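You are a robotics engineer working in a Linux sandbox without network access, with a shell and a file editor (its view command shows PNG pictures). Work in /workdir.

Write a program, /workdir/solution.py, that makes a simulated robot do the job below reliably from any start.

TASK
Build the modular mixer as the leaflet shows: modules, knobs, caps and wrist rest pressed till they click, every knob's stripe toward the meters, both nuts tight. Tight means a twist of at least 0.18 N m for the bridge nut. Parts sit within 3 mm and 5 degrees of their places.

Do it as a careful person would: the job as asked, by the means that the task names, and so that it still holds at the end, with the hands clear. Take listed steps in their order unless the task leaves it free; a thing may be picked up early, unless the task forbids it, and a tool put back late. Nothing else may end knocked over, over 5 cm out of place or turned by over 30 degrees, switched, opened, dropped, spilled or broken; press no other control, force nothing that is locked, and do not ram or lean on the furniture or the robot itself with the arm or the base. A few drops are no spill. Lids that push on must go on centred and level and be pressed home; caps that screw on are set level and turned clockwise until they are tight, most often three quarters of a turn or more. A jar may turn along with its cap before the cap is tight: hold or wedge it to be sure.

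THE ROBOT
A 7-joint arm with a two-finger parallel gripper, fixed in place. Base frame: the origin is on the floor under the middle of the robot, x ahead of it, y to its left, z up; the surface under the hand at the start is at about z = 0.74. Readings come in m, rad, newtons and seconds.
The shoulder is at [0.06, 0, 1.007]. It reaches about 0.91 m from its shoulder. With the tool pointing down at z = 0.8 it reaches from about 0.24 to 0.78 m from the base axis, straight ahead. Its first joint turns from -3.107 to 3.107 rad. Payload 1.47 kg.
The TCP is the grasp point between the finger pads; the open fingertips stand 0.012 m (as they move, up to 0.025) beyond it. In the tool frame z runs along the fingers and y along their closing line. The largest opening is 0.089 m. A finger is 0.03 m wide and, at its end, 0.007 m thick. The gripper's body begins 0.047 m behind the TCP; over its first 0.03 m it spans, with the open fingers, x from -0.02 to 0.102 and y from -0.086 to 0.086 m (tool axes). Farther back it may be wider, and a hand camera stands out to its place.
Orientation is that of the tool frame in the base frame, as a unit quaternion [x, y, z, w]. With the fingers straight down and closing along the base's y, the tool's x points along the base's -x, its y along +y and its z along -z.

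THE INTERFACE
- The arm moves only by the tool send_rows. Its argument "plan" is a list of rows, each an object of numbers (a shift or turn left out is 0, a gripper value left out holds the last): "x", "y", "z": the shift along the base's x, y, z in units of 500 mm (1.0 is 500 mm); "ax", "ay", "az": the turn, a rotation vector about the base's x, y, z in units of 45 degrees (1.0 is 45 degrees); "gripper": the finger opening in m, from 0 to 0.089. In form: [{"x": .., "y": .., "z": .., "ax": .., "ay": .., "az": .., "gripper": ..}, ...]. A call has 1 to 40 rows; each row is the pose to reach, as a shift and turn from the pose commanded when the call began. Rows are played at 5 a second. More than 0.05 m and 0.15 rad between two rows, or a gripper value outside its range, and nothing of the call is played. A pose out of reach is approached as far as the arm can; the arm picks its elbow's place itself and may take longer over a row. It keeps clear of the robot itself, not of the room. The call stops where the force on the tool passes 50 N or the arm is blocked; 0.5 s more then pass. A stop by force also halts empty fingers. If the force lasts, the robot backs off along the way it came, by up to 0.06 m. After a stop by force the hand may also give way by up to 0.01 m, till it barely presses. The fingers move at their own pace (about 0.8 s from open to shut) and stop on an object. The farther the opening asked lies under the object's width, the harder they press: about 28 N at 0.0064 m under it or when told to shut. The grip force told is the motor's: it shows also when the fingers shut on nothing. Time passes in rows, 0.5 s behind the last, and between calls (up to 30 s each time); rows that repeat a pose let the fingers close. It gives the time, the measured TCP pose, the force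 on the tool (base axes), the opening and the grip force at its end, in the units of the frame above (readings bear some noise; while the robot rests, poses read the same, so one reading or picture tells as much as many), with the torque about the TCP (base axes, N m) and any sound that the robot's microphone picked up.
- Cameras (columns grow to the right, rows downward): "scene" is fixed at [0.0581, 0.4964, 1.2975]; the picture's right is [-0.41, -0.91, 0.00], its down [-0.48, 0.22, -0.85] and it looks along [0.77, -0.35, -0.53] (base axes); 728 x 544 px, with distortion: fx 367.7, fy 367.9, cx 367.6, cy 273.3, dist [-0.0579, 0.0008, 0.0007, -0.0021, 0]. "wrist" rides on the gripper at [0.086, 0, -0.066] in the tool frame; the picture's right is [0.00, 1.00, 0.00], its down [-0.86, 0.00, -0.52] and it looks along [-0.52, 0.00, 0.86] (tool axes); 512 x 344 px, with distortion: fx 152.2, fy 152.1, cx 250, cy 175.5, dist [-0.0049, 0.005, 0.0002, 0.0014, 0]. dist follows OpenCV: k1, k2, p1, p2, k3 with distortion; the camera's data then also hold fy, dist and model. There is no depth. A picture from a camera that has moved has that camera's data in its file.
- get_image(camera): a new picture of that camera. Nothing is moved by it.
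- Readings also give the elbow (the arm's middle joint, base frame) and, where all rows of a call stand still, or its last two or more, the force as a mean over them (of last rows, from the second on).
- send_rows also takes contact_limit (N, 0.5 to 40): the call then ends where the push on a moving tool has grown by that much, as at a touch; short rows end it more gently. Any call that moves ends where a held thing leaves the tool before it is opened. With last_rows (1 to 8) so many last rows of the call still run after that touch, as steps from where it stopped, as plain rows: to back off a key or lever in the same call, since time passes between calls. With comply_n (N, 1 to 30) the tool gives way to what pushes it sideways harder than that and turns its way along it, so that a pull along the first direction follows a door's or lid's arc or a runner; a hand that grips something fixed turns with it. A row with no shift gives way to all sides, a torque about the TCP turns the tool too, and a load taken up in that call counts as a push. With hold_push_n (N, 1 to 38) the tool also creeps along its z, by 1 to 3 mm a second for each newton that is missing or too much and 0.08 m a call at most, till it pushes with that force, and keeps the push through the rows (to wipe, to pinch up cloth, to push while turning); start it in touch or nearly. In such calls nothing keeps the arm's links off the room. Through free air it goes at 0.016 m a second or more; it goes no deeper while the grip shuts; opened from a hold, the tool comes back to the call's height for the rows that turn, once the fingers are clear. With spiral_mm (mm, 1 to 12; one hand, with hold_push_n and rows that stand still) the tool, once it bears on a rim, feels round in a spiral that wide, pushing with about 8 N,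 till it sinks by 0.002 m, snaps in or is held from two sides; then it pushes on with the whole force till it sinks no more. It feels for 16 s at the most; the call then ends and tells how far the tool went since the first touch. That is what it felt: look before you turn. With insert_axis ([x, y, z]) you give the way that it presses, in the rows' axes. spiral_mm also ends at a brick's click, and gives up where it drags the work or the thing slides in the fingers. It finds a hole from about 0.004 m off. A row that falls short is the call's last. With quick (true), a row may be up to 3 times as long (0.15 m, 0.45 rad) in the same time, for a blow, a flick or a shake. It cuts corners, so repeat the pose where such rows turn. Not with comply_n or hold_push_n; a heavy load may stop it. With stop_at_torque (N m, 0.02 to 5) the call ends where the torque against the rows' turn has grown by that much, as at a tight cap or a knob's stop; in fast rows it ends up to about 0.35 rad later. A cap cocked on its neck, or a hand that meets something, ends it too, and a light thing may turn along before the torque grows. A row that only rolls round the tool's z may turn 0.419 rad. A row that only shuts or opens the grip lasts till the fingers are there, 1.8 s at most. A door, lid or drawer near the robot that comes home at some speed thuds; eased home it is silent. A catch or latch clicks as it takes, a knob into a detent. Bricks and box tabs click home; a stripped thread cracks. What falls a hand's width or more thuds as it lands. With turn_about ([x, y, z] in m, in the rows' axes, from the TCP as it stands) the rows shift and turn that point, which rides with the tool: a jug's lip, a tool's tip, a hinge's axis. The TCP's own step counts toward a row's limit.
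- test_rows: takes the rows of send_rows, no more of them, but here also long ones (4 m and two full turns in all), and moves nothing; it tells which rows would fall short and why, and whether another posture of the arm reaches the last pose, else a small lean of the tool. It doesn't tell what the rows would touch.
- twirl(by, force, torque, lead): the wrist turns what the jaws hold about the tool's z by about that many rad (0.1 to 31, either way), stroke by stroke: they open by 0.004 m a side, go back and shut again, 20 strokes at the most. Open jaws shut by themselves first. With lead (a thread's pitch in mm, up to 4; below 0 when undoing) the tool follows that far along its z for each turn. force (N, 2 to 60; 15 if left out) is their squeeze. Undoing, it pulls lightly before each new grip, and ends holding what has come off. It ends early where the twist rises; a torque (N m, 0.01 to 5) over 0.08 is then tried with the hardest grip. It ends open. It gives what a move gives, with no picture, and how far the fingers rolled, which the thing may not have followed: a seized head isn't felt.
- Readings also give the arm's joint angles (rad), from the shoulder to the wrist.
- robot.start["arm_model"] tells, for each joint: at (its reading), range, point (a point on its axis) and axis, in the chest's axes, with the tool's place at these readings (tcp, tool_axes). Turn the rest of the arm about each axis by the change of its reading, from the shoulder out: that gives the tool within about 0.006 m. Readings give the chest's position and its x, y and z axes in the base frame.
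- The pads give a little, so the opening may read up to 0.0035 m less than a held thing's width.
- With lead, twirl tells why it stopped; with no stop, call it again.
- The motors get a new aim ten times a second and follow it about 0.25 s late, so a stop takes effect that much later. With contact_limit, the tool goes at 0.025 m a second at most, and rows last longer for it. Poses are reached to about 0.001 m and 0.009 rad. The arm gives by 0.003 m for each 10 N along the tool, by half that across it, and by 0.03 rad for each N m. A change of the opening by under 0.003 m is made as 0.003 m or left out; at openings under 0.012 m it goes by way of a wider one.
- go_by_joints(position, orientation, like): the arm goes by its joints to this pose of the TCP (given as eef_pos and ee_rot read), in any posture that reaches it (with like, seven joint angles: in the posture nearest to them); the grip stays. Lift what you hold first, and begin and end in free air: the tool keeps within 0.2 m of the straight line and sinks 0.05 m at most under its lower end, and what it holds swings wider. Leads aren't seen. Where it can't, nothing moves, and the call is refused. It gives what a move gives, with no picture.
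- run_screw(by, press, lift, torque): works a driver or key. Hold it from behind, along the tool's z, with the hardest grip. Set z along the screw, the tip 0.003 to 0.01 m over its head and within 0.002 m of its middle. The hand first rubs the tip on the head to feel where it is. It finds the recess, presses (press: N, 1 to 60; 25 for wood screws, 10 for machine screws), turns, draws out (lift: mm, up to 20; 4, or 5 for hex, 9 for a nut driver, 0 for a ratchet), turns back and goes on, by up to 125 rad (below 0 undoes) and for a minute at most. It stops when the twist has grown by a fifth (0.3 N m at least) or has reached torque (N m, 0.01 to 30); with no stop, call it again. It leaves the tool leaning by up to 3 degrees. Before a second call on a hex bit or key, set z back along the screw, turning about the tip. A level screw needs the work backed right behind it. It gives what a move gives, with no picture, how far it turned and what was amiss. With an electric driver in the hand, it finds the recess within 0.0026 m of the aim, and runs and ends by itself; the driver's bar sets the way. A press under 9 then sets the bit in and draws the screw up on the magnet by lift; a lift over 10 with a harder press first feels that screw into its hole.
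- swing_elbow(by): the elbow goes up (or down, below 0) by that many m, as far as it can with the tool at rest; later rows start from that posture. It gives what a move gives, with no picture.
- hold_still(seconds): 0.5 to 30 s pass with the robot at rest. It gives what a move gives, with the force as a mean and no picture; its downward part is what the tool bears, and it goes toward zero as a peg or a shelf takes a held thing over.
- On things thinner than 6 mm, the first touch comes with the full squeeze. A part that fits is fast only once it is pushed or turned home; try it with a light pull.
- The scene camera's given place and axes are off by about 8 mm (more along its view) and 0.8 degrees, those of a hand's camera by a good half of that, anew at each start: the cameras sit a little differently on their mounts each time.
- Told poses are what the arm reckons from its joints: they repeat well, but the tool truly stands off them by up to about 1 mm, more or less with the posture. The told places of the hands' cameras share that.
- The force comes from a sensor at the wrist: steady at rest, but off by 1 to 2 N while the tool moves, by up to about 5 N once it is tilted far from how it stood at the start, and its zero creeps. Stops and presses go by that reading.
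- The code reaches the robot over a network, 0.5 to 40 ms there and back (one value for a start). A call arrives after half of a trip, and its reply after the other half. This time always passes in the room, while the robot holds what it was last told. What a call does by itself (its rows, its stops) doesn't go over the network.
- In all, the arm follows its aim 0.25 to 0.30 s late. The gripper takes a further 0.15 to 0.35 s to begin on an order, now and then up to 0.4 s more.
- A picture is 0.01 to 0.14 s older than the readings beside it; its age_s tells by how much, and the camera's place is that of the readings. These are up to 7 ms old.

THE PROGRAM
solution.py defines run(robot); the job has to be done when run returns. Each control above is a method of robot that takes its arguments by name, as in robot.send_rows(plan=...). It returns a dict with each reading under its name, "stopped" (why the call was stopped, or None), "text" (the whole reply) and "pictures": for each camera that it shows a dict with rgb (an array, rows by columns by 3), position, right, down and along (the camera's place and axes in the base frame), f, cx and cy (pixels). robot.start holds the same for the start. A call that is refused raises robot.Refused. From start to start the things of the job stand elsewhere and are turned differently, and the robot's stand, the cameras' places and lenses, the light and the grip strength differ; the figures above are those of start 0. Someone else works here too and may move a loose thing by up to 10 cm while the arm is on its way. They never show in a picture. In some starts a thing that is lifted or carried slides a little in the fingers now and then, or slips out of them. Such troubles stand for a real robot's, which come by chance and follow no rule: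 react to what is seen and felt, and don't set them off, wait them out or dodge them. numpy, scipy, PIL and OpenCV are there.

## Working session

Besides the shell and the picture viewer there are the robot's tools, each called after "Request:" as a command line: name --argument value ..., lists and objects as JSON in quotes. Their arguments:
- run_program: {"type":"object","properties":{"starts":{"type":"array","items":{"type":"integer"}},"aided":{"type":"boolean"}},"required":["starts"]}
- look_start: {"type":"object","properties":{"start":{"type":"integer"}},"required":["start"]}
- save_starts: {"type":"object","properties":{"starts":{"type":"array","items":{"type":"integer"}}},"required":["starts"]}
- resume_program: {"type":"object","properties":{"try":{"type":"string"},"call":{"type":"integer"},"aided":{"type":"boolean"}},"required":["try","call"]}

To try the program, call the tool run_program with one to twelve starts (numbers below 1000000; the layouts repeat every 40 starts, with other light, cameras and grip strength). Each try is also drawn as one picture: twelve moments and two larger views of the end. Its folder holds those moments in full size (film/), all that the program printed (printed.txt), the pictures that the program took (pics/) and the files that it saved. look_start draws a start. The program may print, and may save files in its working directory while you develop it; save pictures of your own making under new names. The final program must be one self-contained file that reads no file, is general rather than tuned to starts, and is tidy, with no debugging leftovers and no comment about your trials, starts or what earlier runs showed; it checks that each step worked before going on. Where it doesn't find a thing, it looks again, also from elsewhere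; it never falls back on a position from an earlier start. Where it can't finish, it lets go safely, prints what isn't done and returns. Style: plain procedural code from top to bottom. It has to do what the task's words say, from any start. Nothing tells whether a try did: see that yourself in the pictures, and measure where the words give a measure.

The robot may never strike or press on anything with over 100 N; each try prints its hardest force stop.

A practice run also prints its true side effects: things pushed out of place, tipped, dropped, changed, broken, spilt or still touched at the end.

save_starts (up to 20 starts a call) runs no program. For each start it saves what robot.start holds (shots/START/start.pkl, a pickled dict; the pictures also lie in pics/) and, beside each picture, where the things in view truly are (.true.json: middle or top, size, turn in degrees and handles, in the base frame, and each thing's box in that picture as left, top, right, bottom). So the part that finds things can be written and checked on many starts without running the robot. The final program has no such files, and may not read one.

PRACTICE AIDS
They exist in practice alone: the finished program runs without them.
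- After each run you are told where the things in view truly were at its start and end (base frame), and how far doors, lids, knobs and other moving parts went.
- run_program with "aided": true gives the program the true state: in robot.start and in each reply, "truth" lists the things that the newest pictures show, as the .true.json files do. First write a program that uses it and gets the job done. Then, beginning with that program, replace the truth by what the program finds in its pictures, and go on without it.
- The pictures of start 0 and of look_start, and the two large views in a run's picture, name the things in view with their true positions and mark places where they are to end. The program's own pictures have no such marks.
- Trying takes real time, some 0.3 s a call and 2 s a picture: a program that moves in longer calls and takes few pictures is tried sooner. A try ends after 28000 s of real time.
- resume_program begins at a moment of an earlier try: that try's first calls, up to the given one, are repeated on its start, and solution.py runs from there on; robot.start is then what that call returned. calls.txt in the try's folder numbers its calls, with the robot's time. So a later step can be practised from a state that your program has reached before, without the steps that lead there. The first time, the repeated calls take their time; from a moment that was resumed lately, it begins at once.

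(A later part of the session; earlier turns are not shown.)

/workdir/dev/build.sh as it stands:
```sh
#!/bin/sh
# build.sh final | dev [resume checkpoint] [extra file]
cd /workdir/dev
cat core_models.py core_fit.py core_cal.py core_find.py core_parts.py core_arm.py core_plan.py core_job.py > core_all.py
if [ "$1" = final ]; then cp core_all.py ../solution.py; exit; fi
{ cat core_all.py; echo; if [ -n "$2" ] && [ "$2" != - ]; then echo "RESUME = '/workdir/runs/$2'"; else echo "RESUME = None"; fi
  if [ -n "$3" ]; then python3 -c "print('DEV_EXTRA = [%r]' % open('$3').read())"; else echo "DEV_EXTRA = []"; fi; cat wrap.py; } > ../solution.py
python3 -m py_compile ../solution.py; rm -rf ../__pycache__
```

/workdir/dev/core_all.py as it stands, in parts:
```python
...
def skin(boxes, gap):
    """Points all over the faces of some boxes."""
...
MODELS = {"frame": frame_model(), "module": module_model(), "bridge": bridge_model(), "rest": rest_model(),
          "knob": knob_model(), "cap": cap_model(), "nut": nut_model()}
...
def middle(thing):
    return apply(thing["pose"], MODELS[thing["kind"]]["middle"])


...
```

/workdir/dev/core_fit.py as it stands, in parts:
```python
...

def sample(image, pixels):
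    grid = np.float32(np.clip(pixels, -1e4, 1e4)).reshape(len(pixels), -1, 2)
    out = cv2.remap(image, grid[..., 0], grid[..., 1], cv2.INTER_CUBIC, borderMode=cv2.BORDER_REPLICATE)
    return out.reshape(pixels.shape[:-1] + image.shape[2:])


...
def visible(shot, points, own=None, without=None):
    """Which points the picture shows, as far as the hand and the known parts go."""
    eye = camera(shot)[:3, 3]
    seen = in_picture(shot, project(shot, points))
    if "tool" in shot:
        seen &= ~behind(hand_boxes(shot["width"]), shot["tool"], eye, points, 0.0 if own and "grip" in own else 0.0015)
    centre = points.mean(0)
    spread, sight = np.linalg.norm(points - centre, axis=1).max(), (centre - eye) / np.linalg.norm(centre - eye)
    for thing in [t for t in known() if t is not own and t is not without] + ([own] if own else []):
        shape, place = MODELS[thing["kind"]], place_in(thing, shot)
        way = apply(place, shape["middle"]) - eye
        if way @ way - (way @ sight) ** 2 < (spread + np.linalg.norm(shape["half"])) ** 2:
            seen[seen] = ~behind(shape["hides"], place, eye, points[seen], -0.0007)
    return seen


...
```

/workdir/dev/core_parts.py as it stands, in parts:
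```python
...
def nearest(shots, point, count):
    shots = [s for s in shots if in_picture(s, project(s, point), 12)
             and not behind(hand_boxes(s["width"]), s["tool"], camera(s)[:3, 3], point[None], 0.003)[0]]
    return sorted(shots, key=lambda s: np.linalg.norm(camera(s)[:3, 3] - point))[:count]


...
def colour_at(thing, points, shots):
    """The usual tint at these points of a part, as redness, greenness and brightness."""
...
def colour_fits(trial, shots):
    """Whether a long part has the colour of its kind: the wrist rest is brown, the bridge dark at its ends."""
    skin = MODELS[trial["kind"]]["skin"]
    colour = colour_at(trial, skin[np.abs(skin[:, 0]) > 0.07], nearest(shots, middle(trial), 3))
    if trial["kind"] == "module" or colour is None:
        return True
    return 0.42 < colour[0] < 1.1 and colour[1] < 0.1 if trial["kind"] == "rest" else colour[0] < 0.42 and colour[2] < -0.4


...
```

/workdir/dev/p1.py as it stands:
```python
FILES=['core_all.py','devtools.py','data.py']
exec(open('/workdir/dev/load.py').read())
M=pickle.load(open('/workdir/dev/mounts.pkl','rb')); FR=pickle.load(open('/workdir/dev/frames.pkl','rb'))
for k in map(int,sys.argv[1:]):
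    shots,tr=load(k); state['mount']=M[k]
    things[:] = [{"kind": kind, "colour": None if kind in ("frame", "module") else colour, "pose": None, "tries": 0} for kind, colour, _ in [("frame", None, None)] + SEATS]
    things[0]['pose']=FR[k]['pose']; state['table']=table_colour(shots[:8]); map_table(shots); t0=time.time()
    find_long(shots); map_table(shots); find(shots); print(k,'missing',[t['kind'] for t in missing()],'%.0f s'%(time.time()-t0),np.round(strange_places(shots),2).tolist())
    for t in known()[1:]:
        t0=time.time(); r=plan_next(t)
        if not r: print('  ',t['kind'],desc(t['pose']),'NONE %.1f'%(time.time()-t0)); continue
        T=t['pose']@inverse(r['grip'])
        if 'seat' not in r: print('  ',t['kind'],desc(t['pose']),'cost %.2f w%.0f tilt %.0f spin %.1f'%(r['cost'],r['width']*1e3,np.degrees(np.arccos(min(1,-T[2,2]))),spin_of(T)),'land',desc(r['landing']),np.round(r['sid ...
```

```bash
cd /workdir/dev && python3 - <<'E'
import re
def sub(f,a,b,c=1):
    s=open(f).read(); assert a in s,(f,a); open(f,'w').write(s.replace(a,b,c))
sub('core_parts.py','''    skin = MODELS[trial["kind"]]["skin"]
    colour = colour_at(trial, skin[np.abs(skin[:, 0]) > 0.07], nearest(shots, middle(trial), 3))
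    if trial["kind"] == "module" or colour is None:
        return True
''','''    skin = MODELS[trial["kind"]]["skin"]
    colour = colour_at(trial, skin[np.abs(skin[:, 0]) > 0.07], nearest(shots, middle(trial), 3))
    if colour is None:
        return True
''')
sub('core_fit.py','''def sample(image, pixels):
''','''def sample(image, pixels):
    if not len(pixels):
        return np.zeros(pixels.shape[:-1] + image.shape[2:])
''')
sub('core_fit.py','''    centre = points.mean(0)
    spread''','''    if not seen.any():
        return seen
    centre = points.mean(0)
    spread''')
E
cat > sub.py <<'E'
def sub(f,a,b,c=1):
    f='/workdir/dev/'+f; s=open(f).read(); assert a in s,(f,a); assert c!=1 or s.count(a)==1,('many',f,a); open(f,'w').write(s.replace(a,b))
E
sh build.sh dev; export OMP_NUM_THREADS=1; (timeout 550 python3 p1.py 0 9 16 19 > /tmp/a.txt 2>&1 &  timeout 550 python3 p1.py 35 63 71 94 > /tmp/b.txt 2>&1; wait); cat /tmp/a.txt /tmp/b.txt
```

```text
0 missing [] 26 s [[0.68, 0.45, 0.74], [0.68, 0.37, 0.74], [0.65, 0.3, 0.74], [0.61, 0.45, 0.74], [0.61, 0.37, 0.74], [0.66, 0.55, 0.74]]
   module (656.9 480.7 739.8 | -84.7 0.0 -0.0) cost 1.09 w8 tilt 36 spin 1.2 land (544.0 -424.0 739.8 | 95.3 0.0 -0.0) [ 0.  0. -1.] 0.9
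   module (655.3 411.5 739.8 | -90.1 0.0 0.0) cost 0.25 w8 tilt 12 spin 1.0 land (568.0 -424.0 739.8 | -90.1 0.0 0.0) [ 0.  0. -1.] 0.8
   module (601.2 581.2 739.8 | -95.2 0.0 0.0) cost 1.16 w8 tilt 36 spin -2.2 land (544.0 -424.0 739.8 | 84.8 0.0 0.0) [ 0.  0. -1.] 2.2
   knob (811.8 -66.7 740.0 | 3.7 0.0 0.0) cost 0.53 w19 tilt 12 spin -0.3 land (616.0 -88.0 740.0 | 3.7 0.0 0.0) [ 0.  0. -1.] 0.6
   bridge (851.5 -176.9 740.0 | -172.2 0.0 -0.0) cost 0.50 w36 tilt 36 spin 0.5 land (688.0 -256.0 740.0 | -172.2 0.0 -0.0) [ 0.  0. -1.] 0.5
9 missing ['module', 'rest'] 60 s [[0.55, 0.43, 0.74], [0.35, 0.31, 0.74], [0.36, 0.38, 0.74], [0.52, 0.24, 0.74], [0.66, 0.46, 0.74], [0.37, 0.46, 0.74]]
   module (501.9 388.6 759.9 | 87.0 -87.5 0.0) cost 1.31 w37 tilt 3 spin -0.7 land (497.5 396.3 759.9 | 87.0 -87.5 -0.0) [-1.  0. -0.] 0.4
   module (416.1 599.4 759.9 | 120.5 -87.5 -0.0) cost 1.67 w8 tilt 49 spin 1.6 land (376.0 488.0 739.8 | 120.5 0.0 0.0) [ 0.  0. -1.] 0.4
16 missing [] 20 s []
   module (340.8 29.2 759.9 | 6.0 -87.5 0.0) cost 1.34 w37 tilt 3 spin -1.5 land (428.2 371.0 759.9 | 6.0 -87.5 -0.0) [-1.  0. -0.] 0.4
   module (560.2 500.5 759.9 | 73.2 -87.5 0.0) cost 1.62 w8 tilt 42 spin 0.9 land (448.0 416.0 739.8 | 113.2 0.0 0.0) [ 0.  0. -1.] 0.4
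   bridge (727.3 -312.8 740.0 | -178.4 0.0 0.0) cost 0.33 w36 tilt 12 spin 0.5 land (568.0 -304.0 740.0 | -118.4 0.0 0.0) [ 0.  0. -1.] 0.6
19 missing [] 18 s [[0.85, 0.5, 0.74], [0.61, -0.15, 0.74], [0.58, 0.48, 0.74], [0.58, 0.29, 0.74], [0.66, 0.29, 0.74], [0.9, -0.45, 0.74]]
   module (617.0 226.6 759.9 | 89.8 -87.5 0.0) cost 1.65 w8 tilt 35 spin 1.6 land (448.0 416.0 739.8 | -170.2 0.0 0.0) [ 0.  0. -1.] 0.4
   module (622.0 311.5 759.9 | -89.8 -87.5 0.0) cost 1.18 w8 tilt 9 spin 1.0 land (496.1 339.7 759.9 | -89.8 -87.5 -0.0) [-1.  0. -0.] 0.4
   module (594.0 499.5 759.9 | -60.0 -87.5 -0.0) cost 1.30 w37 tilt 3 spin -0.2 land (486.1 367.5 759.9 | -60.0 -87.5 0.0) [-1.  0. -0.] 0.3
   knob (815.7 -216.1 740.0 | 89.1 0.0 0.0) cost 0.44 w19 tilt 24 spin 0.3 land (520.0 -280.0 740.0 | 89.1 0.0 0.0) [ 0.  0. -1.] 0.5
   knob (802.0 -156.9 740.0 | -41.6 -0.0 0.0) cost 0.85 w19 tilt 24 spin -2.3 land (520.0 -280.0 740.0 | -41.6 -0.0 0.0) [ 0.  0. -1.] 0.5
   cap (672.5 -379.0 740.0 | -102.1 0.0 0.0) cost 0.46 w16 tilt 12 spin 0.4 land (520.0 -280.0 740.0 | -102.1 0.0 0.0) [ 0.  0. -1.] 0.5
35 missing ['rest'] 29 s [[0.07, 0.48, 0.74], [0.02, 0.55, 0.74], [0.19, 0.59, 0.74], [0.32, 0.85, 0.74], [0.1, 0.41, 0.74], [0.0, 0.63, 0.74]]
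   module (40.5 762.9 759.9 | -82.3 -87.5 -0.0) NONE 0.1
   cap (760.7 246.0 740.0 | 0.7 -0.0 0.0) cost 0.62 w24 tilt 12 spin 2.8 land (592.0 176.0 740.0 | -19.3 -0.0 0.0) [ 0.  0. -1.] 0.5
63 missing ['module', 'rest'] 60 s [[0.57, 0.47, 0.74], [0.26, 0.35, 0.74], [0.28, 0.28, 0.74], [0.52, 0.4, 0.74], [0.46, 0.24, 0.74], [0.29, 0.21, 0.74]]
   module (372.5 156.8 759.9 | 95.4 -87.5 -0.0) cost 1.30 w37 tilt 3 spin -0.3 land (276.7 216.5 759.9 | -164.6 -87.5 0.0) [-1.  0. -0.] 0.5
71 missing [] 20 s [[0.51, 0.2, 0.74]]
   module (514.0 212.1 759.9 | -90.4 -87.5 -0.0) cost 1.56 w8 tilt 42 spin -2.3 land (424.0 -424.0 739.8 | 9.6 0.0 0.0) [ 0.  0. -1.] 0.7
   module (622.9 447.2 759.9 | 84.4 -87.5 0.0) cost 1.25 w8 tilt 21 spin 1.0 land (594.7 468.2 759.9 | 84.4 -87.5 -0.0) [-1.  0. -0.] 0.3
   module (637.6 517.7 759.9 | -117.6 -87.5 -0.0) NONE 0.1
   nut (706.3 -416.3 740.0 | 0.0 0.0 0.0) cost 0.60 w26 tilt 24 spin 0.2 land (520.0 -352.0 740.0 | 0.0 0.0 0.0) [ 0.  0. -1.] 0.6
   nut (815.8 -217.5 740.0 | -0.0 0.0 0.0) cost 0.60 w26 tilt 24 spin 0.4 land (592.0 -232.0 740.0 | -0.0 0.0 0.0) [ 0.  0. -1.] 0.6
94 missing [] 19 s [[0.53, 0.14, 0.74], [0.91, -0.45, 0.74]]
   module (570.8 246.9 759.9 | -86.2 -87.5 0.0) cost 1.70 w8 tilt 42 spin -2.2 land (472.0 320.0 739.8 | -166.2 0.0 0.0) [ 0.  0. -1.] 0.5
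   module (525.4 557.0 759.9 | 47.2 -87.5 0.0) cost 1.60 w8 tilt 42 spin -0.1 land (448.0 440.0 739.8 | 167.2 0.0 0.0) [ 0.  0. -1.] 0.4
   cap (716.0 -211.0 740.0 | -13.6 -0.0 -0.0) NONE 0.2
   nut (625.7 -519.8 740.0 | 0.0 0.0 0.0) cost 0.60 w26 tilt 24 spin -0.1 land (496.0 -352.0 740.0 | 0.0 0.0 0.0) [ 0.  0. -1.] 0.6
```

Request:
run_program --starts '[6,16]' --aided true

```text
start 6: the program ran to its end; ended at 1337 s after 587 calls; force stops 0; side effects: none; picture: runs/013_start6/film.png
truly, at the start (base frame, m): mixer frame middle [0.478, 0.0, 0.783], turned -90.0 degrees; meter bridge middle [0.653, -0.315, 0.755], turned -177.0 degrees; microphone module middle [0.565, 0.341, 0.768], turned -95.0 degrees; guitar module middle [0.472, 0.183, 0.761], turned -98.0 degrees; line module middle [0.511, 0.452, 0.761], turned -101.0 degrees; master module middle [0.505, 0.26, 0.768], turned -90.0 degrees; push-on knob middle [0.479, -0.229, 0.749], turned 91.0 degrees; push-on knob middle [0.451, -0.356, 0.749], turned -68.0 degrees; push-on knob middle [0.67, -0.097, 0.749], turned -10.0 degrees; push-on knob middle [0.641, -0.035, 0.749], turned -89.0 degrees; push-on knob middle [0.359, -0.486, 0.749], turned -151.0 degrees; push-on knob middle [0.29, -0.245, 0.749], turned 137.0 degrees; push-on knob middle [0.429, -0.542, 0.749], turned 90.0 degrees; push-on knob middle [0.42, -0.221, 0.749], turned -121.0 degrees; fader cap middle [0.625, -0.23, 0.748], turned -44.0 degrees; fader cap middle [0.334, -0.189, 0.748], turned -47.0 degrees
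truly, at the end (base frame, m): mixer frame middle [0.478, 0.0, 0.783], turned -90.0 degrees; meter bridge middle [0.58, -0.001, 0.8], turned -90.0 degrees; microphone module middle [0.475, 0.066, 0.776], turned -90.0 degrees; guitar module middle [0.475, 0.022, 0.776], turned -90.0 degrees; line module middle [0.475, -0.022, 0.776], turned -90.0 degrees; master module middle [0.475, -0.066, 0.776], turned -90.0 degrees; push-on knob middle [0.537, 0.066, 0.795], turned -90.0 degrees; push-on knob middle [0.537, -0.022, 0.795], turned -90.0 degrees; push-on knob middle [0.537, 0.022, 0.795], turned -90.0 degrees; push-on knob middle [0.537, -0.066, 0.795], turned -90.0 degrees; push-on knob middle [0.503, 0.066, 0.795], turned -90.0 degrees; push-on knob middle [0.503, 0.022, 0.795], turned -91.0 degrees; push-on knob middle [0.503, -0.066, 0.795], turned -89.0 degrees; push-on knob middle [0.503, -0.022, 0.795], turned -89.0 degrees; fader cap middle [0.417, 0.022, 0.793], turned -90.0 degrees; fader cap middle [0.417, -0.022, 0.793], turned -90.0 degrees
The mixer is built.
calls 587 lost kno205 miss real 1053

start 16: the program ran to its end; ended at 1414 s after 598 calls; force stops 0; side effects: none; picture: runs/013_start16/film.png
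truly, at the start (base frame, m): mixer frame middle [0.534, 0.036, 0.783], turned 92.0 degrees; meter bridge middle [0.727, -0.313, 0.755], turned -178.0 degrees; microphone module middle [0.577, 0.334, 0.768], turned -83.0 degrees; guitar module middle [0.312, 0.026, 0.761], turned 6.0 degrees; line module middle [0.553, 0.474, 0.761], turned 73.0 degrees; master module middle [0.484, 0.222, 0.768], turned -85.0 degrees; push-on knob middle [0.328, -0.193, 0.749], turned 34.0 degrees; push-on knob middle [0.423, -0.321, 0.749], turned -82.0 degrees; push-on knob middle [0.449, -0.138, 0.749], turned -69.0 degrees; push-on knob middle [0.476, -0.335, 0.749], turned 45.0 degrees; push-on knob middle [0.377, 0.028, 0.749], turned -128.0 degrees; push-on knob middle [0.607, -0.124, 0.749], turned 18.0 degrees; push-on knob middle [0.372, -0.421, 0.749], turned -49.0 degrees; push-on knob middle [0.324, -0.129, 0.749], turned 81.0 degrees; fader cap middle [0.524, -0.176, 0.748], turned -73.0 degrees; fader cap middle [0.431, -0.447, 0.748], turned -68.0 degrees
truly, at the end (base frame, m): mixer frame middle [0.533, 0.036, 0.783], turned 92.0 degrees; meter bridge middle [0.431, 0.031, 0.8], turned 92.0 degrees; microphone module middle [0.539, -0.03, 0.776], turned 92.0 degrees; guitar module middle [0.537, 0.014, 0.776], turned 92.0 degrees; line module middle [0.535, 0.058, 0.776], turned 92.0 degrees; master module middle [0.533, 0.102, 0.776], turned 92.0 degrees; push-on knob middle [0.473, 0.056, 0.795], turned 91.0 degrees; push-on knob middle [0.475, 0.012, 0.795], turned 92.0 degrees; push-on knob middle [0.471, 0.1, 0.795], turned 90.0 degrees; push-on knob middle [0.477, -0.032, 0.795], turned 92.0 degrees; push-on knob middle [0.511, -0.031, 0.795], turned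 93.0 degrees; push-on knob middle [0.505, 0.101, 0.795], turned 92.0 degrees; push-on knob middle [0.507, 0.057, 0.795], turned 93.0 degrees; push-on knob middle [0.509, 0.013, 0.795], turned 92.0 degrees; fader cap middle [0.596, -0.028, 0.793], turned -87.0 degrees; fader cap middle [0.593, 0.06, 0.793], turned -87.0 degrees
The mixer is built.
calls 598 lost miss real 1123
```

View /workdir/runs/013_start6/film.png

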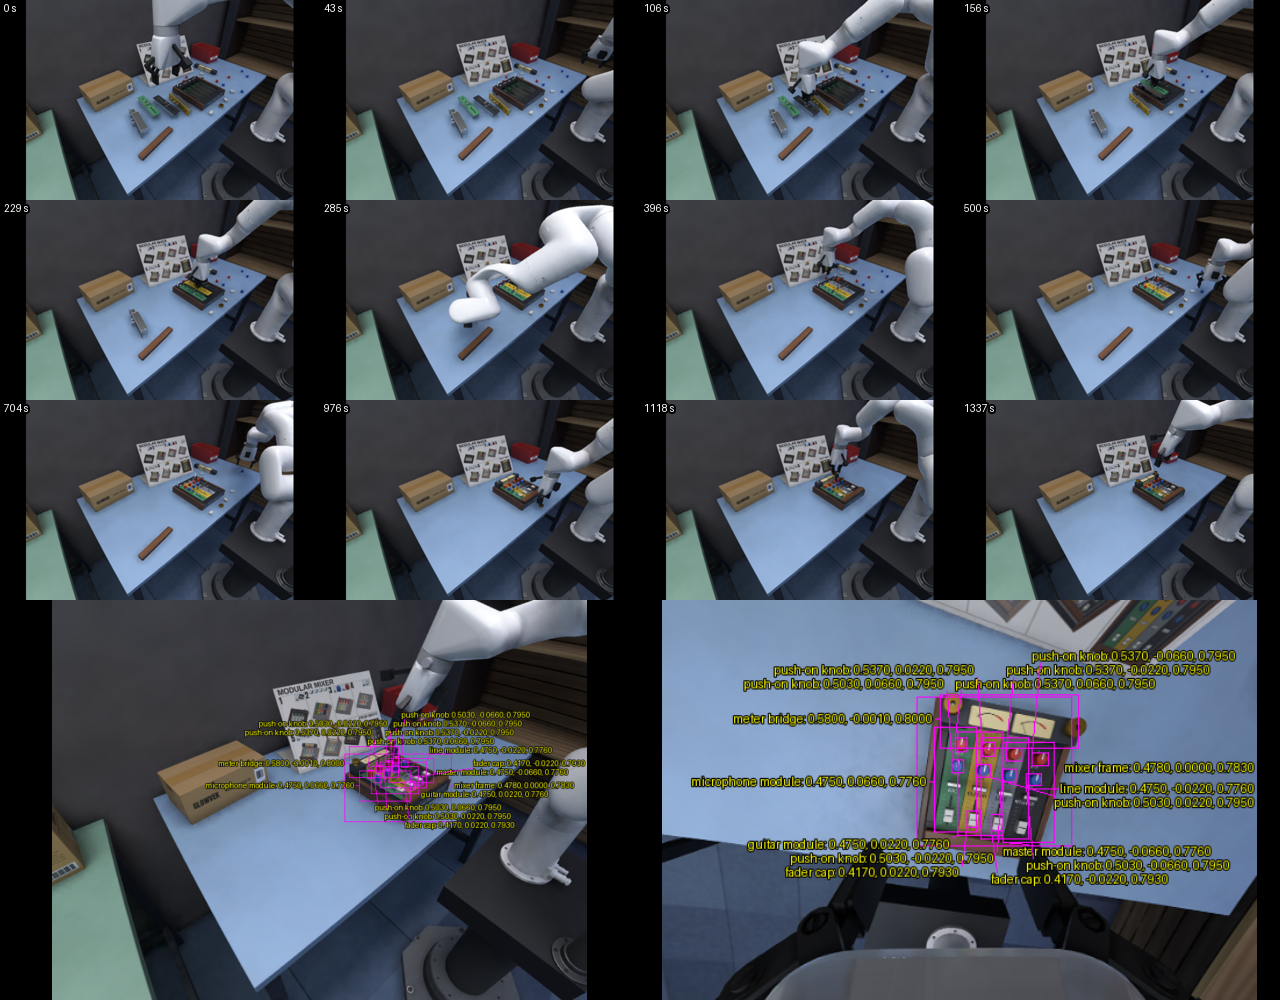

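```bash
cd /workdir && cp -r dev /workdir/dev_013 && head -150 runs/013_start6/log.txt | cut -c1-230
```

```text
  #1 go_by_joints t4 p[340.5 294.5 999.7] F[0.0 -0.1 0.0] Tz0.00 w88.8 g0 j7 0.07
  #2 9 t6 p[287.6 247.8 960.1] F[-0.2 -0.1 0.0] Tz0.00 w88.8 g0 j7 0.09 joints allow a turn about the tool's z of: [3.491, -3.84]
  #4 14 t9 p[422.7 366.1 960.4] F[0.1 -0.2 -0.1] Tz0.02 w88.8 g0 j7 0.14 joints allow a turn about the tool's z of: [3.84, -3.84]
  #6 16 t13 p[236.3 506.6 960.5] F[0.1 -0.3 0.0] Tz0.02 w88.8 g0 j7 0.15 joints allow a turn about the tool's z of: [2.967, -3.142]
  #8 14 t17 p[160.7 344.2 961.1] F[0.2 -0.1 0.0] Tz0.01 w88.8 g0 j7 -0.02 joints allow a turn about the tool's z of: [3.665, -3.84]
  #10 28 t23 p[535.3 161.7 960.8] F[0.1 -0.2 0.0] Tz0.00 w88.8 g0 j7 0.13 joints allow a turn about the tool's z of: [3.84, -3.84]
  #12 14 t26 p[362.4 109.6 961.0] F[0.0 0.0 0.1] Tz-0.01 w88.8 g0 j7 0.15 joints allow a turn about the tool's z of: [3.491, -3.84]
  #14 13 t29 p[376.0 -48.3 960.7] F[0.0 0.0 0.1] Tz-0.01 w88.8 g0 j7 0.24 joints allow a turn about the tool's z of: [3.491, -4.014]
  #16 14 t33 p[554.5 -71.3 960.5] F[0.0 -0.1 0.1] Tz-0.01 w88.8 g0 j7 0.18 joints allow a turn about the tool's z of: [3.84, -3.84]
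  #18 16 t37 p[477.4 -291.4 960.4] F[0.1 -0.1 0.1] Tz0.00 w88.8 g0 j7 0.16 joints allow a turn about the tool's z of: [3.142, -3.84]
  #20 14 t40 p[323.9 -198.2 960.4] F[0.1 0.0 0.1] Tz-0.01 w88.8 g0 j7 0.31 joints allow a turn about the tool's z of: [3.316, -4.014]
  #22 13 t43 p[214.9 -312.8 961.2] F[0.1 0.2 0.2] Tz-0.02 w88.8 g0 j7 0.40 joints allow a turn about the tool's z of: [2.967, -4.014]
  #24 14 t47 p[317.5 -461.1 961.7] F[-0.1 0.2 0.1] Tz-0.02 w88.8 g0 j7 0.16 joints allow a turn about the tool's z of: [3.142, -3.84]
  #26 32 t56 p[503.5 38.5 900.9] F[0.1 -0.2 0.1] Tz0.00 w88.8 g0 j7 2.29 joints allow a turn about the tool's z of: [0.698, -5.236]
  #28 17 t60 p[443.5 31.9 900.7] F[0.1 -0.2 -0.1] Tz-0.01 w88.8 g0 j7 0.89 joints allow a turn about the tool's z of: [2.269, -4.712]
  #30 17 t64 p[444.4 -29.3 900.8] F[0.1 0.0 -0.1] Tz-0.01 w88.8 g0 j7 -0.74 joints allow a turn about the tool's z of: [3.84, -2.967]
  #32 17 t69 p[503.5 -34.6 901.1] F[0.0 -0.1 0.0] Tz0.00 w88.8 g0 j7 -2.28 joints allow a turn about the tool's z of: [5.236, -0.698]
FOUND 4s mount (0.1 -0.9 -5.4|0.3 0.3 0.1) missing []
     frame0.None (477.8 -0.2 740.0|-90.0 -0.0 0.0) ERR[-0.2 -0.2 -0.5|-0.0] tilt 0 mixe
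     knob5.red (640.3 -35.2 740.0|-90.6 -0.0 -0.0) ERR[-0.7 -0.2 -0.0|-1.6] tilt 0 push
     knob6.red (479.5 -228.9 740.0|93.1 0.0 -0.0) ERR[0.5 0.1 -0.0|2.1] tilt 0 push
     knob7.red (451.6 -355.7 740.0|-68.1 -0.0 0.0) ERR[0.6 0.3 -0.0|-0.1] tilt 0 push
     knob8.red (670.1 -97.1 740.0|-14.6 0.0 -0.0) ERR[0.1 -0.1 -0.0|-4.6] tilt 0 push
     knob9.blue (421.0 -220.3 740.0|-130.1 0.0 0.0) ERR[1.0 0.7 -0.0|-9.1] tilt 0 push
     knob10.blue (360.2 -484.9 740.0|-152.3 -0.0 0.0) ERR[1.2 1.1 -0.0|-1.3] tilt 0 push
     knob11.blue (429.9 -541.4 740.0|94.5 0.0 -0.0) ERR[0.9 0.6 -0.0|4.5] tilt 0 push
     knob12.blue (291.1 -244.5 740.0|137.1 -0.0 0.0) ERR[1.1 0.5 -0.0|0.1] tilt 0 push
     cap13.white (310.4 94.9 740.0|11.9 0.0 -0.0) 
     cap14.white (317.3 -69.8 740.0|-115.9 -0.0 0.0) 
     cap15.white (335.3 -188.4 740.0|-46.9 -0.0 0.0) ERR[1.3 0.6 -0.0|0.1] tilt 0 fade
     cap16.white (625.3 -229.0 740.0|-45.2 0.0 0.0) ERR[0.3 1.0 -0.0|-1.2] tilt 0 fade
     nut19.gold (305.0 -1.5 740.0|-0.0 -0.0 0.0) 
     nut20.gold (571.5 -165.3 740.0|-0.0 0.0 0.0) 
ADVANCE module2.None tries 0 call 33
  #34 18 t100 p[524.6 218.9 869.3] F[0.0 -0.1 -0.1] Tz0.00 w88.8 g0 j7 -1.68 joints allow a turn about the tool's z of: [5.236, -1.396]
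confirm @35 module2.None True 0.77 (506.0 259.8 739.8|-90.0 -0.0 -0.0) moved 0.6 ERR[1.0 -0.2 0.1|-0.0] tilt 0 mast
inspect module2.master (506.0 259.8 739.8|-90.0 -0.0 -0.0) ERR[1.0 -0.2 0.1|-0.0] tilt 0 mast
PLAN module2.master cost 0.32 w8 tilt 0 spin 1.0 seat (66.0 -3.0 7.7|0.0 0.0 0.0) 0.2s
  #36 9 t104 p[501.9 259.4 840.6] F[0.2 -0.3 -0.1] Tz-0.01 w54.8 g0 j7 -1.18 joints allow a turn about the tool's z of: [4.712, -1.92]
confirm @37 module2.master True 0.78 (505.9 259.6 739.8|-89.9 0.0 -0.0) moved 0.3 ERR[0.9 -0.4 0.1|0.1] tilt 0 mast
  #38 2 t105 p[501.8 259.4 840.7] F[0.2 -0.2 -0.1] Tz0.00 w19.9 g0 j7 -1.18 joints allow a turn about the tool's z of: [4.712, -1.92]
  #39 2 t106 p[501.9 259.6 834.1] F[0.2 -0.1 -0.1] Tz0.00 w19.9 g0 j7 -1.18 joints allow a turn about the tool's z of: [4.712, -1.92]
  #40 2 t107 p[502.3 259.4 834.3] F[0.1 -0.3 -0.1] Tz0.00 w19.9 g0 j7 -1.18 joints allow a turn about the tool's z of: [4.712, -2.094]
  #41 2 t108 p[502.2 259.5 834.2] F[-0.1 -0.2 0.1] Tz-0.01 w19.9 g0 j7 -1.18 joints allow a turn about the tool's z of: [4.712, -2.094]
  #42 2 t109 p[502.8 260.3 834.3] F[0.0 -0.3 -0.1] Tz0.00 w19.9 g0 j7 -1.17 joints allow a turn about the tool's z of: [4.712, -2.094]
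  #43 7{'contact_limit': 6} t111 p[502.6 260.0 804.8] F[0.0 0.0 0.2] Tz0.01 w19.9 g0 j7 -1.20 joints allow a turn about the tool's z of: [4.712, -2.094]
  #44 3 t112 p[502.3 260.0 805.0] F[-1.0 -0.3 0.3] Tz0.01 w7.9 g28 j7 -1.20 joints allow a turn about the tool's z of: [4.712, -2.094]
  #45 25 t118 p[470.7 -66.4 859.7] F[0.1 -0.2 -2.2] Tz-0.01 w7.9 g27 j7 -1.72 joints allow a turn about the tool's z of: [4.712, -1.222]
frame @46 0.87 (0.3 0.3 0.0|0.1 -0.0 0.0) ERR[0.1 -0.5 -0.5|0.0] tilt 0 mixe
grip @46 module2.master 0.78 change (0.1 -0.1 -0.2|0.0 0.0 0.1) ERR[0.9 -0.6 -0.1|-0.1] tilt 0 mast
  #47 2 t119 p[470.7 -66.4 853.4] F[0.0 -0.1 -2.5] Tz-0.01 w7.9 g28 j7 -1.73 joints allow a turn about the tool's z of: [4.712, -1.222]
  #48 2 t120 p[470.8 -66.3 853.6] F[0.0 -0.1 -2.4] Tz-0.01 w7.9 g28 j7 -1.73 joints allow a turn about the tool's z of: [4.712, -1.222]
  #49 2 t121 p[470.8 -66.3 853.6] F[0.0 0.0 -2.5] Tz-0.01 w7.9 g28 j7 -1.73 joints allow a turn about the tool's z of: [4.712, -1.222]
  #50 2 t122 p[471.5 -65.7 853.3] F[-0.1 -0.4 -2.5] Tz0.01 w7.9 g28 j7 -1.72 joints allow a turn about the tool's z of: [4.712, -1.222]
lined True (0.0 0.5 40.5|0.4 -0.5 -0.1)
  #51 23{'contact_limit': 3} t124 p[471.8 -66.0 838.6] F[0.7 0.2 -2.1] Tz-0.03 w7.9 g28 j7 -1.75 joints allow a turn about the tool's z of: [5.585, -1.222] stopped in row 10: TOUCH; the commanded pose now lies on the row's line, a
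      above 25.8
  #52 6{'hold_push_n': 16} t126 p[471.6 -65.6 824.5] F[-1.7 1.6 4.5] Tz-0.03 w7.9 g27 j7 -1.80 joints allow a turn about the tool's z of: [5.585, -1.222]
      above 11.7
  #53 6{'hold_push_n': 25} t128 p[471.9 -65.9 812.0] F[-10.7 3.5 25.0] Tz-0.04 w7.9 g28 j7 -1.84 joints allow a turn about the tool's z of: [5.585, -1.222] heard: snap
PRESS module2.master True : snap
  #54 3 t130 p[471.9 -65.9 812.0] F[0.1 0.0 0.1] Tz-0.01 w16.3 g0 j7 -1.84 joints allow a turn about the tool's z of: [5.585, -1.222]
  #55 4 t131 p[471.5 -65.8 841.7] F[0.1 -0.1 0.1] Tz-0.01 w16.3 g0 j7 -1.75 joints allow a turn about the tool's z of: [4.712, -1.222]
ADVANCE module3.None tries 0 call 55
  #56 26 t137 p[586.0 302.1 867.9] F[0.0 -0.2 0.0] Tz0.01 w88.8 g0 j7 -1.70 joints allow a turn about the tool's z of: [5.236, -1.571]
confirm @57 module3.None True 0.65 (565.5 340.2 739.8|-95.1 -0.0 0.0) moved 0.7 ERR[0.5 -0.8 0.1|-0.1] tilt 0 micr
inspect module3.mic (565.5 340.2 739.8|-95.1 -0.0 0.0) ERR[0.5 -0.8 0.1|-0.1] tilt 0 micr
PLAN module3.mic cost 0.32 w8 tilt 0 spin 0.9 seat (-66.0 -3.0 7.7|0.0 0.0 0.0) 0.2s
  #58 10 t141 p[561.1 339.8 839.6] F[0.2 0.1 0.1] Tz0.00 w54.8 g0 j7 -1.06 joints allow a turn about the tool's z of: [4.538, -2.618]
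confirm @59 module3.mic True 0.73 (565.6 340.9 739.8|-95.1 -0.0 0.0) moved 0.7 ERR[0.6 -0.1 0.1|-0.1] tilt 0 micr
  #60 2 t143 p[561.9 340.5 839.8] F[0.3 -0.1 0.1] Tz-0.01 w19.6 g0 j7 -1.06 joints allow a turn about the tool's z of: [4.538, -2.618]
  #61 2 t144 p[561.9 340.7 834.8] F[0.3 0.0 0.2] Tz-0.01 w19.6 g0 j7 -1.06 joints allow a turn about the tool's z of: [4.538, -2.618]
  #62 2 t145 p[561.7 340.7 834.5] F[0.3 -0.1 0.0] Tz-0.01 w19.6 g0 j7 -1.06 joints allow a turn about the tool's z of: [4.538, -2.618]
  #63 2 t146 p[560.8 341.2 834.2] F[0.2 0.1 0.2] Tz0.00 w19.6 g0 j7 -1.06 joints allow a turn about the tool's z of: [4.538, -2.618]
  #64 2 t147 p[562.1 341.2 834.7] F[0.1 0.0 0.0] Tz0.00 w19.6 g0 j7 -1.07 joints allow a turn about the tool's z of: [4.538, -2.618]
  #65 7{'contact_limit': 6} t149 p[562.2 341.4 805.1] F[0.0 0.0 0.0] Tz0.00 w19.6 g0 j7 -1.08 joints allow a turn about the tool's z of: [4.538, -2.618]
  #66 3 t150 p[562.1 341.3 805.1] F[-0.1 -0.2 0.0] Tz-0.02 w7.9 g28 j7 -1.08 joints allow a turn about the tool's z of: [4.538, -2.618]
  #67 23 t156 p[470.5 65.0 858.5] F[0.2 0.0 -2.2] Tz0.00 w7.9 g28 j7 -1.39 joints allow a turn about the tool's z of: [4.363, -1.571]
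frame @68 0.78 (-0.4 -0.3 -0.0|-0.0 0.0 -0.0) ERR[-0.1 -0.1 -0.5|0.0] tilt 0 mixe
grip @68 module3.mic 0.67 change (-0.1 0.2 -0.1|0.0 0.4 -0.3) ERR[0.6 -0.3 -0.5|-0.2] tilt 1 micr
  #69 2 t157 p[470.9 66.1 853.2] F[0.2 -0.2 -2.2] Tz0.00 w7.9 g28 j7 -1.40 joints allow a turn about the tool's z of: [4.363, -1.571]
  #70 2 t158 p[471.3 66.2 853.0] F[0.0 0.0 -2.2] Tz0.00 w7.9 g28 j7 -1.42 joints allow a turn about the tool's z of: [4.363, -1.571]
  #71 2 t159 p[471.2 66.3 853.3] F[0.2 0.0 -2.2] Tz0.01 w7.9 g28 j7 -1.41 joints allow a turn about the tool's z of: [4.363, -1.571]
  #72 2 t160 p[471.2 66.3 853.3] F[0.3 0.0 -2.3] Tz0.00 w7.9 g28 j7 -1.41 joints allow a turn about the tool's z of: [4.363, -1.571]
lined True (-0.1 -0.0 40.3|-0.2 0.1 -0.1)
  #73 23{'contact_limit': 3} t162 p[471.7 66.3 837.4] F[1.4 0.1 -3.8] Tz0.00 w7.9 g28 j7 -1.43 joints allow a turn about the tool's z of: [5.236, -1.571] stopped in row 11: TOUCH; the commanded pose now lies on the row's line, as 
      above 24.4
  #74 6{'hold_push_n': 16} t164 p[471.6 66.2 823.3] F[-1.0 -0.3 6.7] Tz0.00 w7.9 g28 j7 -1.46 joints allow a turn about the tool's z of: [5.236, -1.571]
      above 10.3
  #75 6{'hold_push_n': 25} t166 p[472.0 65.9 812.2] F[-8.7 -1.7 23.9] Tz0.02 w7.9 g28 j7 -1.49 joints allow a turn about the tool's z of: [5.236, -1.571] heard: snap
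PRESS module3.mic True : snap
  #76 3 t168 p[472.0 65.9 812.3] F[0.0 0.0 0.4] Tz0.00 w16.3 g0 j7 -1.49 joints allow a turn about the tool's z of: [5.236, -1.571]
  #77 4 t170 p[470.7 66.0 841.0] F[0.2 0.0 0.0] Tz-0.01 w16.3 g0 j7 -1.43 joints allow a turn about the tool's z of: [4.363, -1.571]
ADVANCE module1.None tries 0 call 77
  #78 9 t172 p[483.4 140.2 861.3] F[0.1 -0.1 0.0] Tz-0.01 w88.3 g0 j7 -1.54 joints allow a turn about the tool's z of: [5.236, -1.396]
confirm @79 module1.None True 0.77 (468.9 155.3 759.9|-97.7 -87.5 -0.0) moved 0.6 ERR[0.7 0.4 0.1|0.3] tilt 87 guit
inspect module1.None (468.9 155.3 759.9|-97.7 -87.5 -0.0) ERR[0.7 0.4 0.1|0.3] tilt 87 guit
PLAN module1.None cost 1.71 w8 tilt 42 spin -2.3 land (472.0 272.0 739.8|-97.7 0.0 0.0) side [ 0.  0. -1.] 0.4s
  #80 34 t181 p[474.5 223.7 812.4] F[0.3 0.1 0.0] Tz-0.03 w54.4 g0 j7 2.18 joints allow a turn about the tool's z of: [1.396, -5.76]
confirm @81 module1.None True 0.71 (469.0 155.2 759.9|-97.6 -87.5 -0.0) moved 0.1 ERR[0.8 0.3 0.1|0.4] tilt 87 guit
  #82 2 t182 p[473.9 222.9 812.7] F[0.2 0.1 0.0] Tz-0.02 w19.6 g0 j7 2.18 joints allow a turn about the tool's z of: [1.396, -5.76]
  #83 2 t183 p[474.3 223.1 806.9] F[0.1 0.1 0.1] Tz-0.02 w19.6 g0 j7 2.19 joints allow a turn about the tool's z of: [1.396, -5.76]
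  #84 2 t184 p[474.2 223.1 807.0] F[0.1 0.0 0.1] Tz-0.02 w19.6 g0 j7 2.19 joints allow a turn about the tool's z of: [1.396, -5.76]
  #85 2 t185 p[474.3 223.1 806.9] F[0.0 0.2 0.2] Tz-0.01 w19.6 g0 j7 2.18 joints allow a turn about the tool's z of: [1.396, -5.76]
  #86 2 t186 p[474.2 223.1 806.8] F[0.1 0.2 0.2] Tz-0.02 w19.6 g0 j7 2.19 joints allow a turn about the tool's z of: [1.396, -5.76]
  #87 7{'contact_limit': 6} t188 p[473.9 223.3 777.5] F[0.2 0.1 0.1] Tz-0.03 w19.6 g0 j7 2.20 joints allow a turn about the tool's z of: [1.396, -5.76]
  #88 3 t189 p[473.8 223.4 777.7] F[0.5 0.3 0.3] Tz0.01 w7.9 g28 j7 2.20 joints allow a turn about the tool's z of: [1.396, -5.76]
  #89 21 t194 p[466.0 257.9 823.6] F[0.2 -0.2 -2.0] Tz0.02 w7.9 g28 j7 0.81 joints allow a turn about the tool's z of: [2.269, -3.84]
grip @90 module1.None 0.79 change (-0.5 0.2 0.4|-0.0 -1.3 -0.5) ERR[0.6 -0.1 -0.8|-0.1] tilt 1 guit
  #91 2 t195 p[466.7 259.4 822.3] F[0.0 -0.1 -2.0] Tz0.01 w7.9 g28 j7 0.82 joints allow a turn about the tool's z of: [2.094, -3.84]
  #92 9{'contact_limit': 3} t198 p[466.3 259.0 809.5] F[0.2 -0.2 -2.0] Tz0.01 w7.9 g28 j7 0.78 joints allow a turn about the tool's z of: [2.269, -3.84] stopped in row 9: TOUCH; the commanded pose now lies on the row's line, as fa
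  #93 3 t200 p[466.3 259.2 809.5] F[0.1 -0.1 0.4] Tz0.00 w16.3 g0 j7 0.78 joints allow a turn about the tool's z of: [2.269, -3.84]
  #94 4 t201 p[466.1 259.3 849.6] F[0.1 0.1 0.2] Tz-0.01 w16.3 g0 j7 0.92 joints allow a turn about the tool's z of: [2.094, -3.84]
ADVANCE module1.None tries 1 call 94
  #95 15 t205 p[444.5 308.2 869.2] F[0.2 0.2 0.2] Tz-0.01 w88.8 g0 j7 1.42 joints allow a turn about the tool's z of: [2.094, -4.538]
confirm @96 module1.None True 0.79 (472.3 272.8 739.9|-97.8 -0.2 -0.0) moved 0.4 ERR[1.3 -0.1 0.2|0.2] tilt 0 guit
inspect module1.guitar (472.3 272.8 739.9|-97.8 -0.2 -0.0) ERR[1.3 -0.1 0.2|0.2] tilt 0 guit
PLAN module1.guitar cost 0.31 w8 tilt 1 spin 0.8 seat (-22.0 -3.0 7.7|0.0 0.0 0.0) 0.2s
  #97 24 t211 p[469.1 273.8 840.5] F[0.0 0.2 0.4] Tz0.00 w54.8 g0 j7 -0.95 joints allow a turn about the tool's z of: [4.538, -2.269]
confirm @98 module1.guitar True 0.73 (472.0 272.6 739.9|-97.9 -0.2 -0.0) moved 0.3 ERR[1.1 -0.3 0.2|0.1] tilt 0 guit
  #99 2 t212 p[469.1 273.9 840.7] F[0.0 0.1 0.5] Tz0.00 w19.9 g0 j7 -0.95 joints allow a turn about the tool's z of: [4.538, -2.269]
  #100 2 t213 p[468.6 273.6 833.8] F[0.1 0.3 0.3] Tz0.00 w19.9 g0 j7 -0.95 joints allow a turn about the tool's z of: [4.538, -2.269]
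  #101 2 t214 p[468.7 273.7 834.0] F[0.1 0.3 0.3] Tz0.00 w19.9 g0 j7 -0.95 joints allow a turn about the tool's z of: [4.538, -2.269]
  #102 2 t215 p[468.7 273.4 833.8] F[0.1 0.1 0.2] Tz-0.01 w19.9 g0 j7 -0.94 joints allow a turn about the tool's z of: [4.538, -2.269]
  #103 2 t216 p[468.7 273.7 833.8] F[0.0 0.3 0.2] Tz0.00 w19.9 g0 j7 -0.95 joints allow a turn about the tool's z of: [4.538, -2.269]
  #104 7{'contact_limit': 6} t218 p[468.4 273.4 805.2] F[0.2 0.2 0.4] Tz0.00 w19.9 g0 j7 -0.97 joints allow a turn about the tool's z of: [4.538, -2.269]
  #105 3 t220 p[468.4 273.4 805.3] F[0.3 0.2 0.5] Tz0.00 w7.9 g28 j7 -0.97 joints allow a turn about the tool's z of: [4.538, -2.269]
  #106 19 t224 p[471.5 22.4 859.2] F[0.2 0.2 -2.0] Tz0.00 w7.9 g28 j7 -1.49 joints allow a turn about the tool's z of: [4.538, -1.571]
frame @107 0.76 (0.2 0.3 -0.0|0.0 0.0 -0.0) ERR[0.2 -0.3 -0.5|0.0] tilt 0 mixe
grip @107 module1.guitar 0.77 change (0.2 -0.1 -0.2|-0.0 0.2 0.0) ERR[1.0 0.1 0.3|0.1] tilt 0 guit
  #108 2 t225 p[471.6 22.1 853.0] F[0.1 -0.1 -1.9] Tz0.00 w7.9 g28 j7 -1.50 joints allow a turn about the tool's z of: [4.538, -1.571]
lined True (0.0 -0.1 40.1|-0.0 -0.0 -0.1)
  #109 23{'contact_limit': 3} t228 p[471.9 22.5 841.0] F[0.0 0.3 -2.0] Tz-0.01 w7.9 g28 j7 -1.52 joints allow a turn about the tool's z of: [4.538, -1.396] stopped in row 9: TOUCH; the commanded pose now lies on the row's line, as
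      above 28.1
  #110 6{'hold_push_n': 8} t229 p[471.9 22.2 831.4] F[-1.2 -1.2 2.9] Tz-0.01 w7.9 g28 j7 -1.54 joints allow a turn about the tool's z of: [4.538, -1.396]
      above 18.5
  #111 6{'hold_push_n': 16} t231 p[472.2 22.2 821.9] F[-4.5 -1.2 10.5] Tz-0.01 w7.9 g28 j7 -1.56 joints allow a turn about the tool's z of: [5.236, -1.396]
      above 9.0
  #112 6{'hold_push_n': 25} t233 p[472.1 21.8 812.4] F[-10.4 -1.3 23.2] Tz0.07 w7.9 g28 j7 -1.58 joints allow a turn about the tool's z of: [5.236, -1.396] heard: snap
PRESS module1.guitar True : snap
  #113 3 t235 p[472.0 21.8 812.4] F[0.3 0.2 0.5] Tz0.00 w16.3 g0 j7 -1.58 joints allow a turn about the tool's z of: [5.236, -1.396]
  #114 4 t236 p[471.7 22.4 842.2] F[0.1 0.3 0.3] Tz-0.02 w16.3 g0 j7 -1.52 joints allow a turn about the tool's z of: [4.538, -1.396]
ADVANCE module4.None tries 0 call 114
  #115 27 t243 p[538.9 417.5 861.5] F[0.1 0.2 0.5] Tz0.00 w88.8 g0 j7 -1.64 joints allow a turn about the tool's z of: [5.061, -1.571]
confirm @116 module4.None True 0.70 (506.7 424.8 759.9|-101.1 -87.5 -0.0) moved 2.0 ERR[1.1 0.6 0.1|-0.1] tilt 87 line
inspect module4.None (506.7 424.8 759.9|-101.1 -87.5 -0.0) ERR[1.1 0.6 0.1|-0.1] tilt 87 line
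PLAN module4.None cost 1.42 w37 tilt 24 spin -1.2 land (517.3 349.4 759.9|-41.1 -87.5 0.0) side [-1.  0. -0.] 4.6s
  #117 26 t254 p[471.8 449.8 814.4] F[-0.1 0.1 0.6] Tz-0.02 w84.0 g0 j7 0.96 joints allow a turn about the tool's z of: [2.443, -4.712]
confirm @118 module4.None True 0.70 (506.6 424.4 759.9|-101.0 -87.5 -0.0) moved 0.3 ERR[1.0 0.2 0.1|-0.0] tilt 87 line
  #119 2 t255 p[471.7 449.7 814.3] F[-0.2 0.1 0.5] Tz-0.01 w48.8 g0 j7 0.96 joints allow a turn about the tool's z of: [2.443, -4.712]
```

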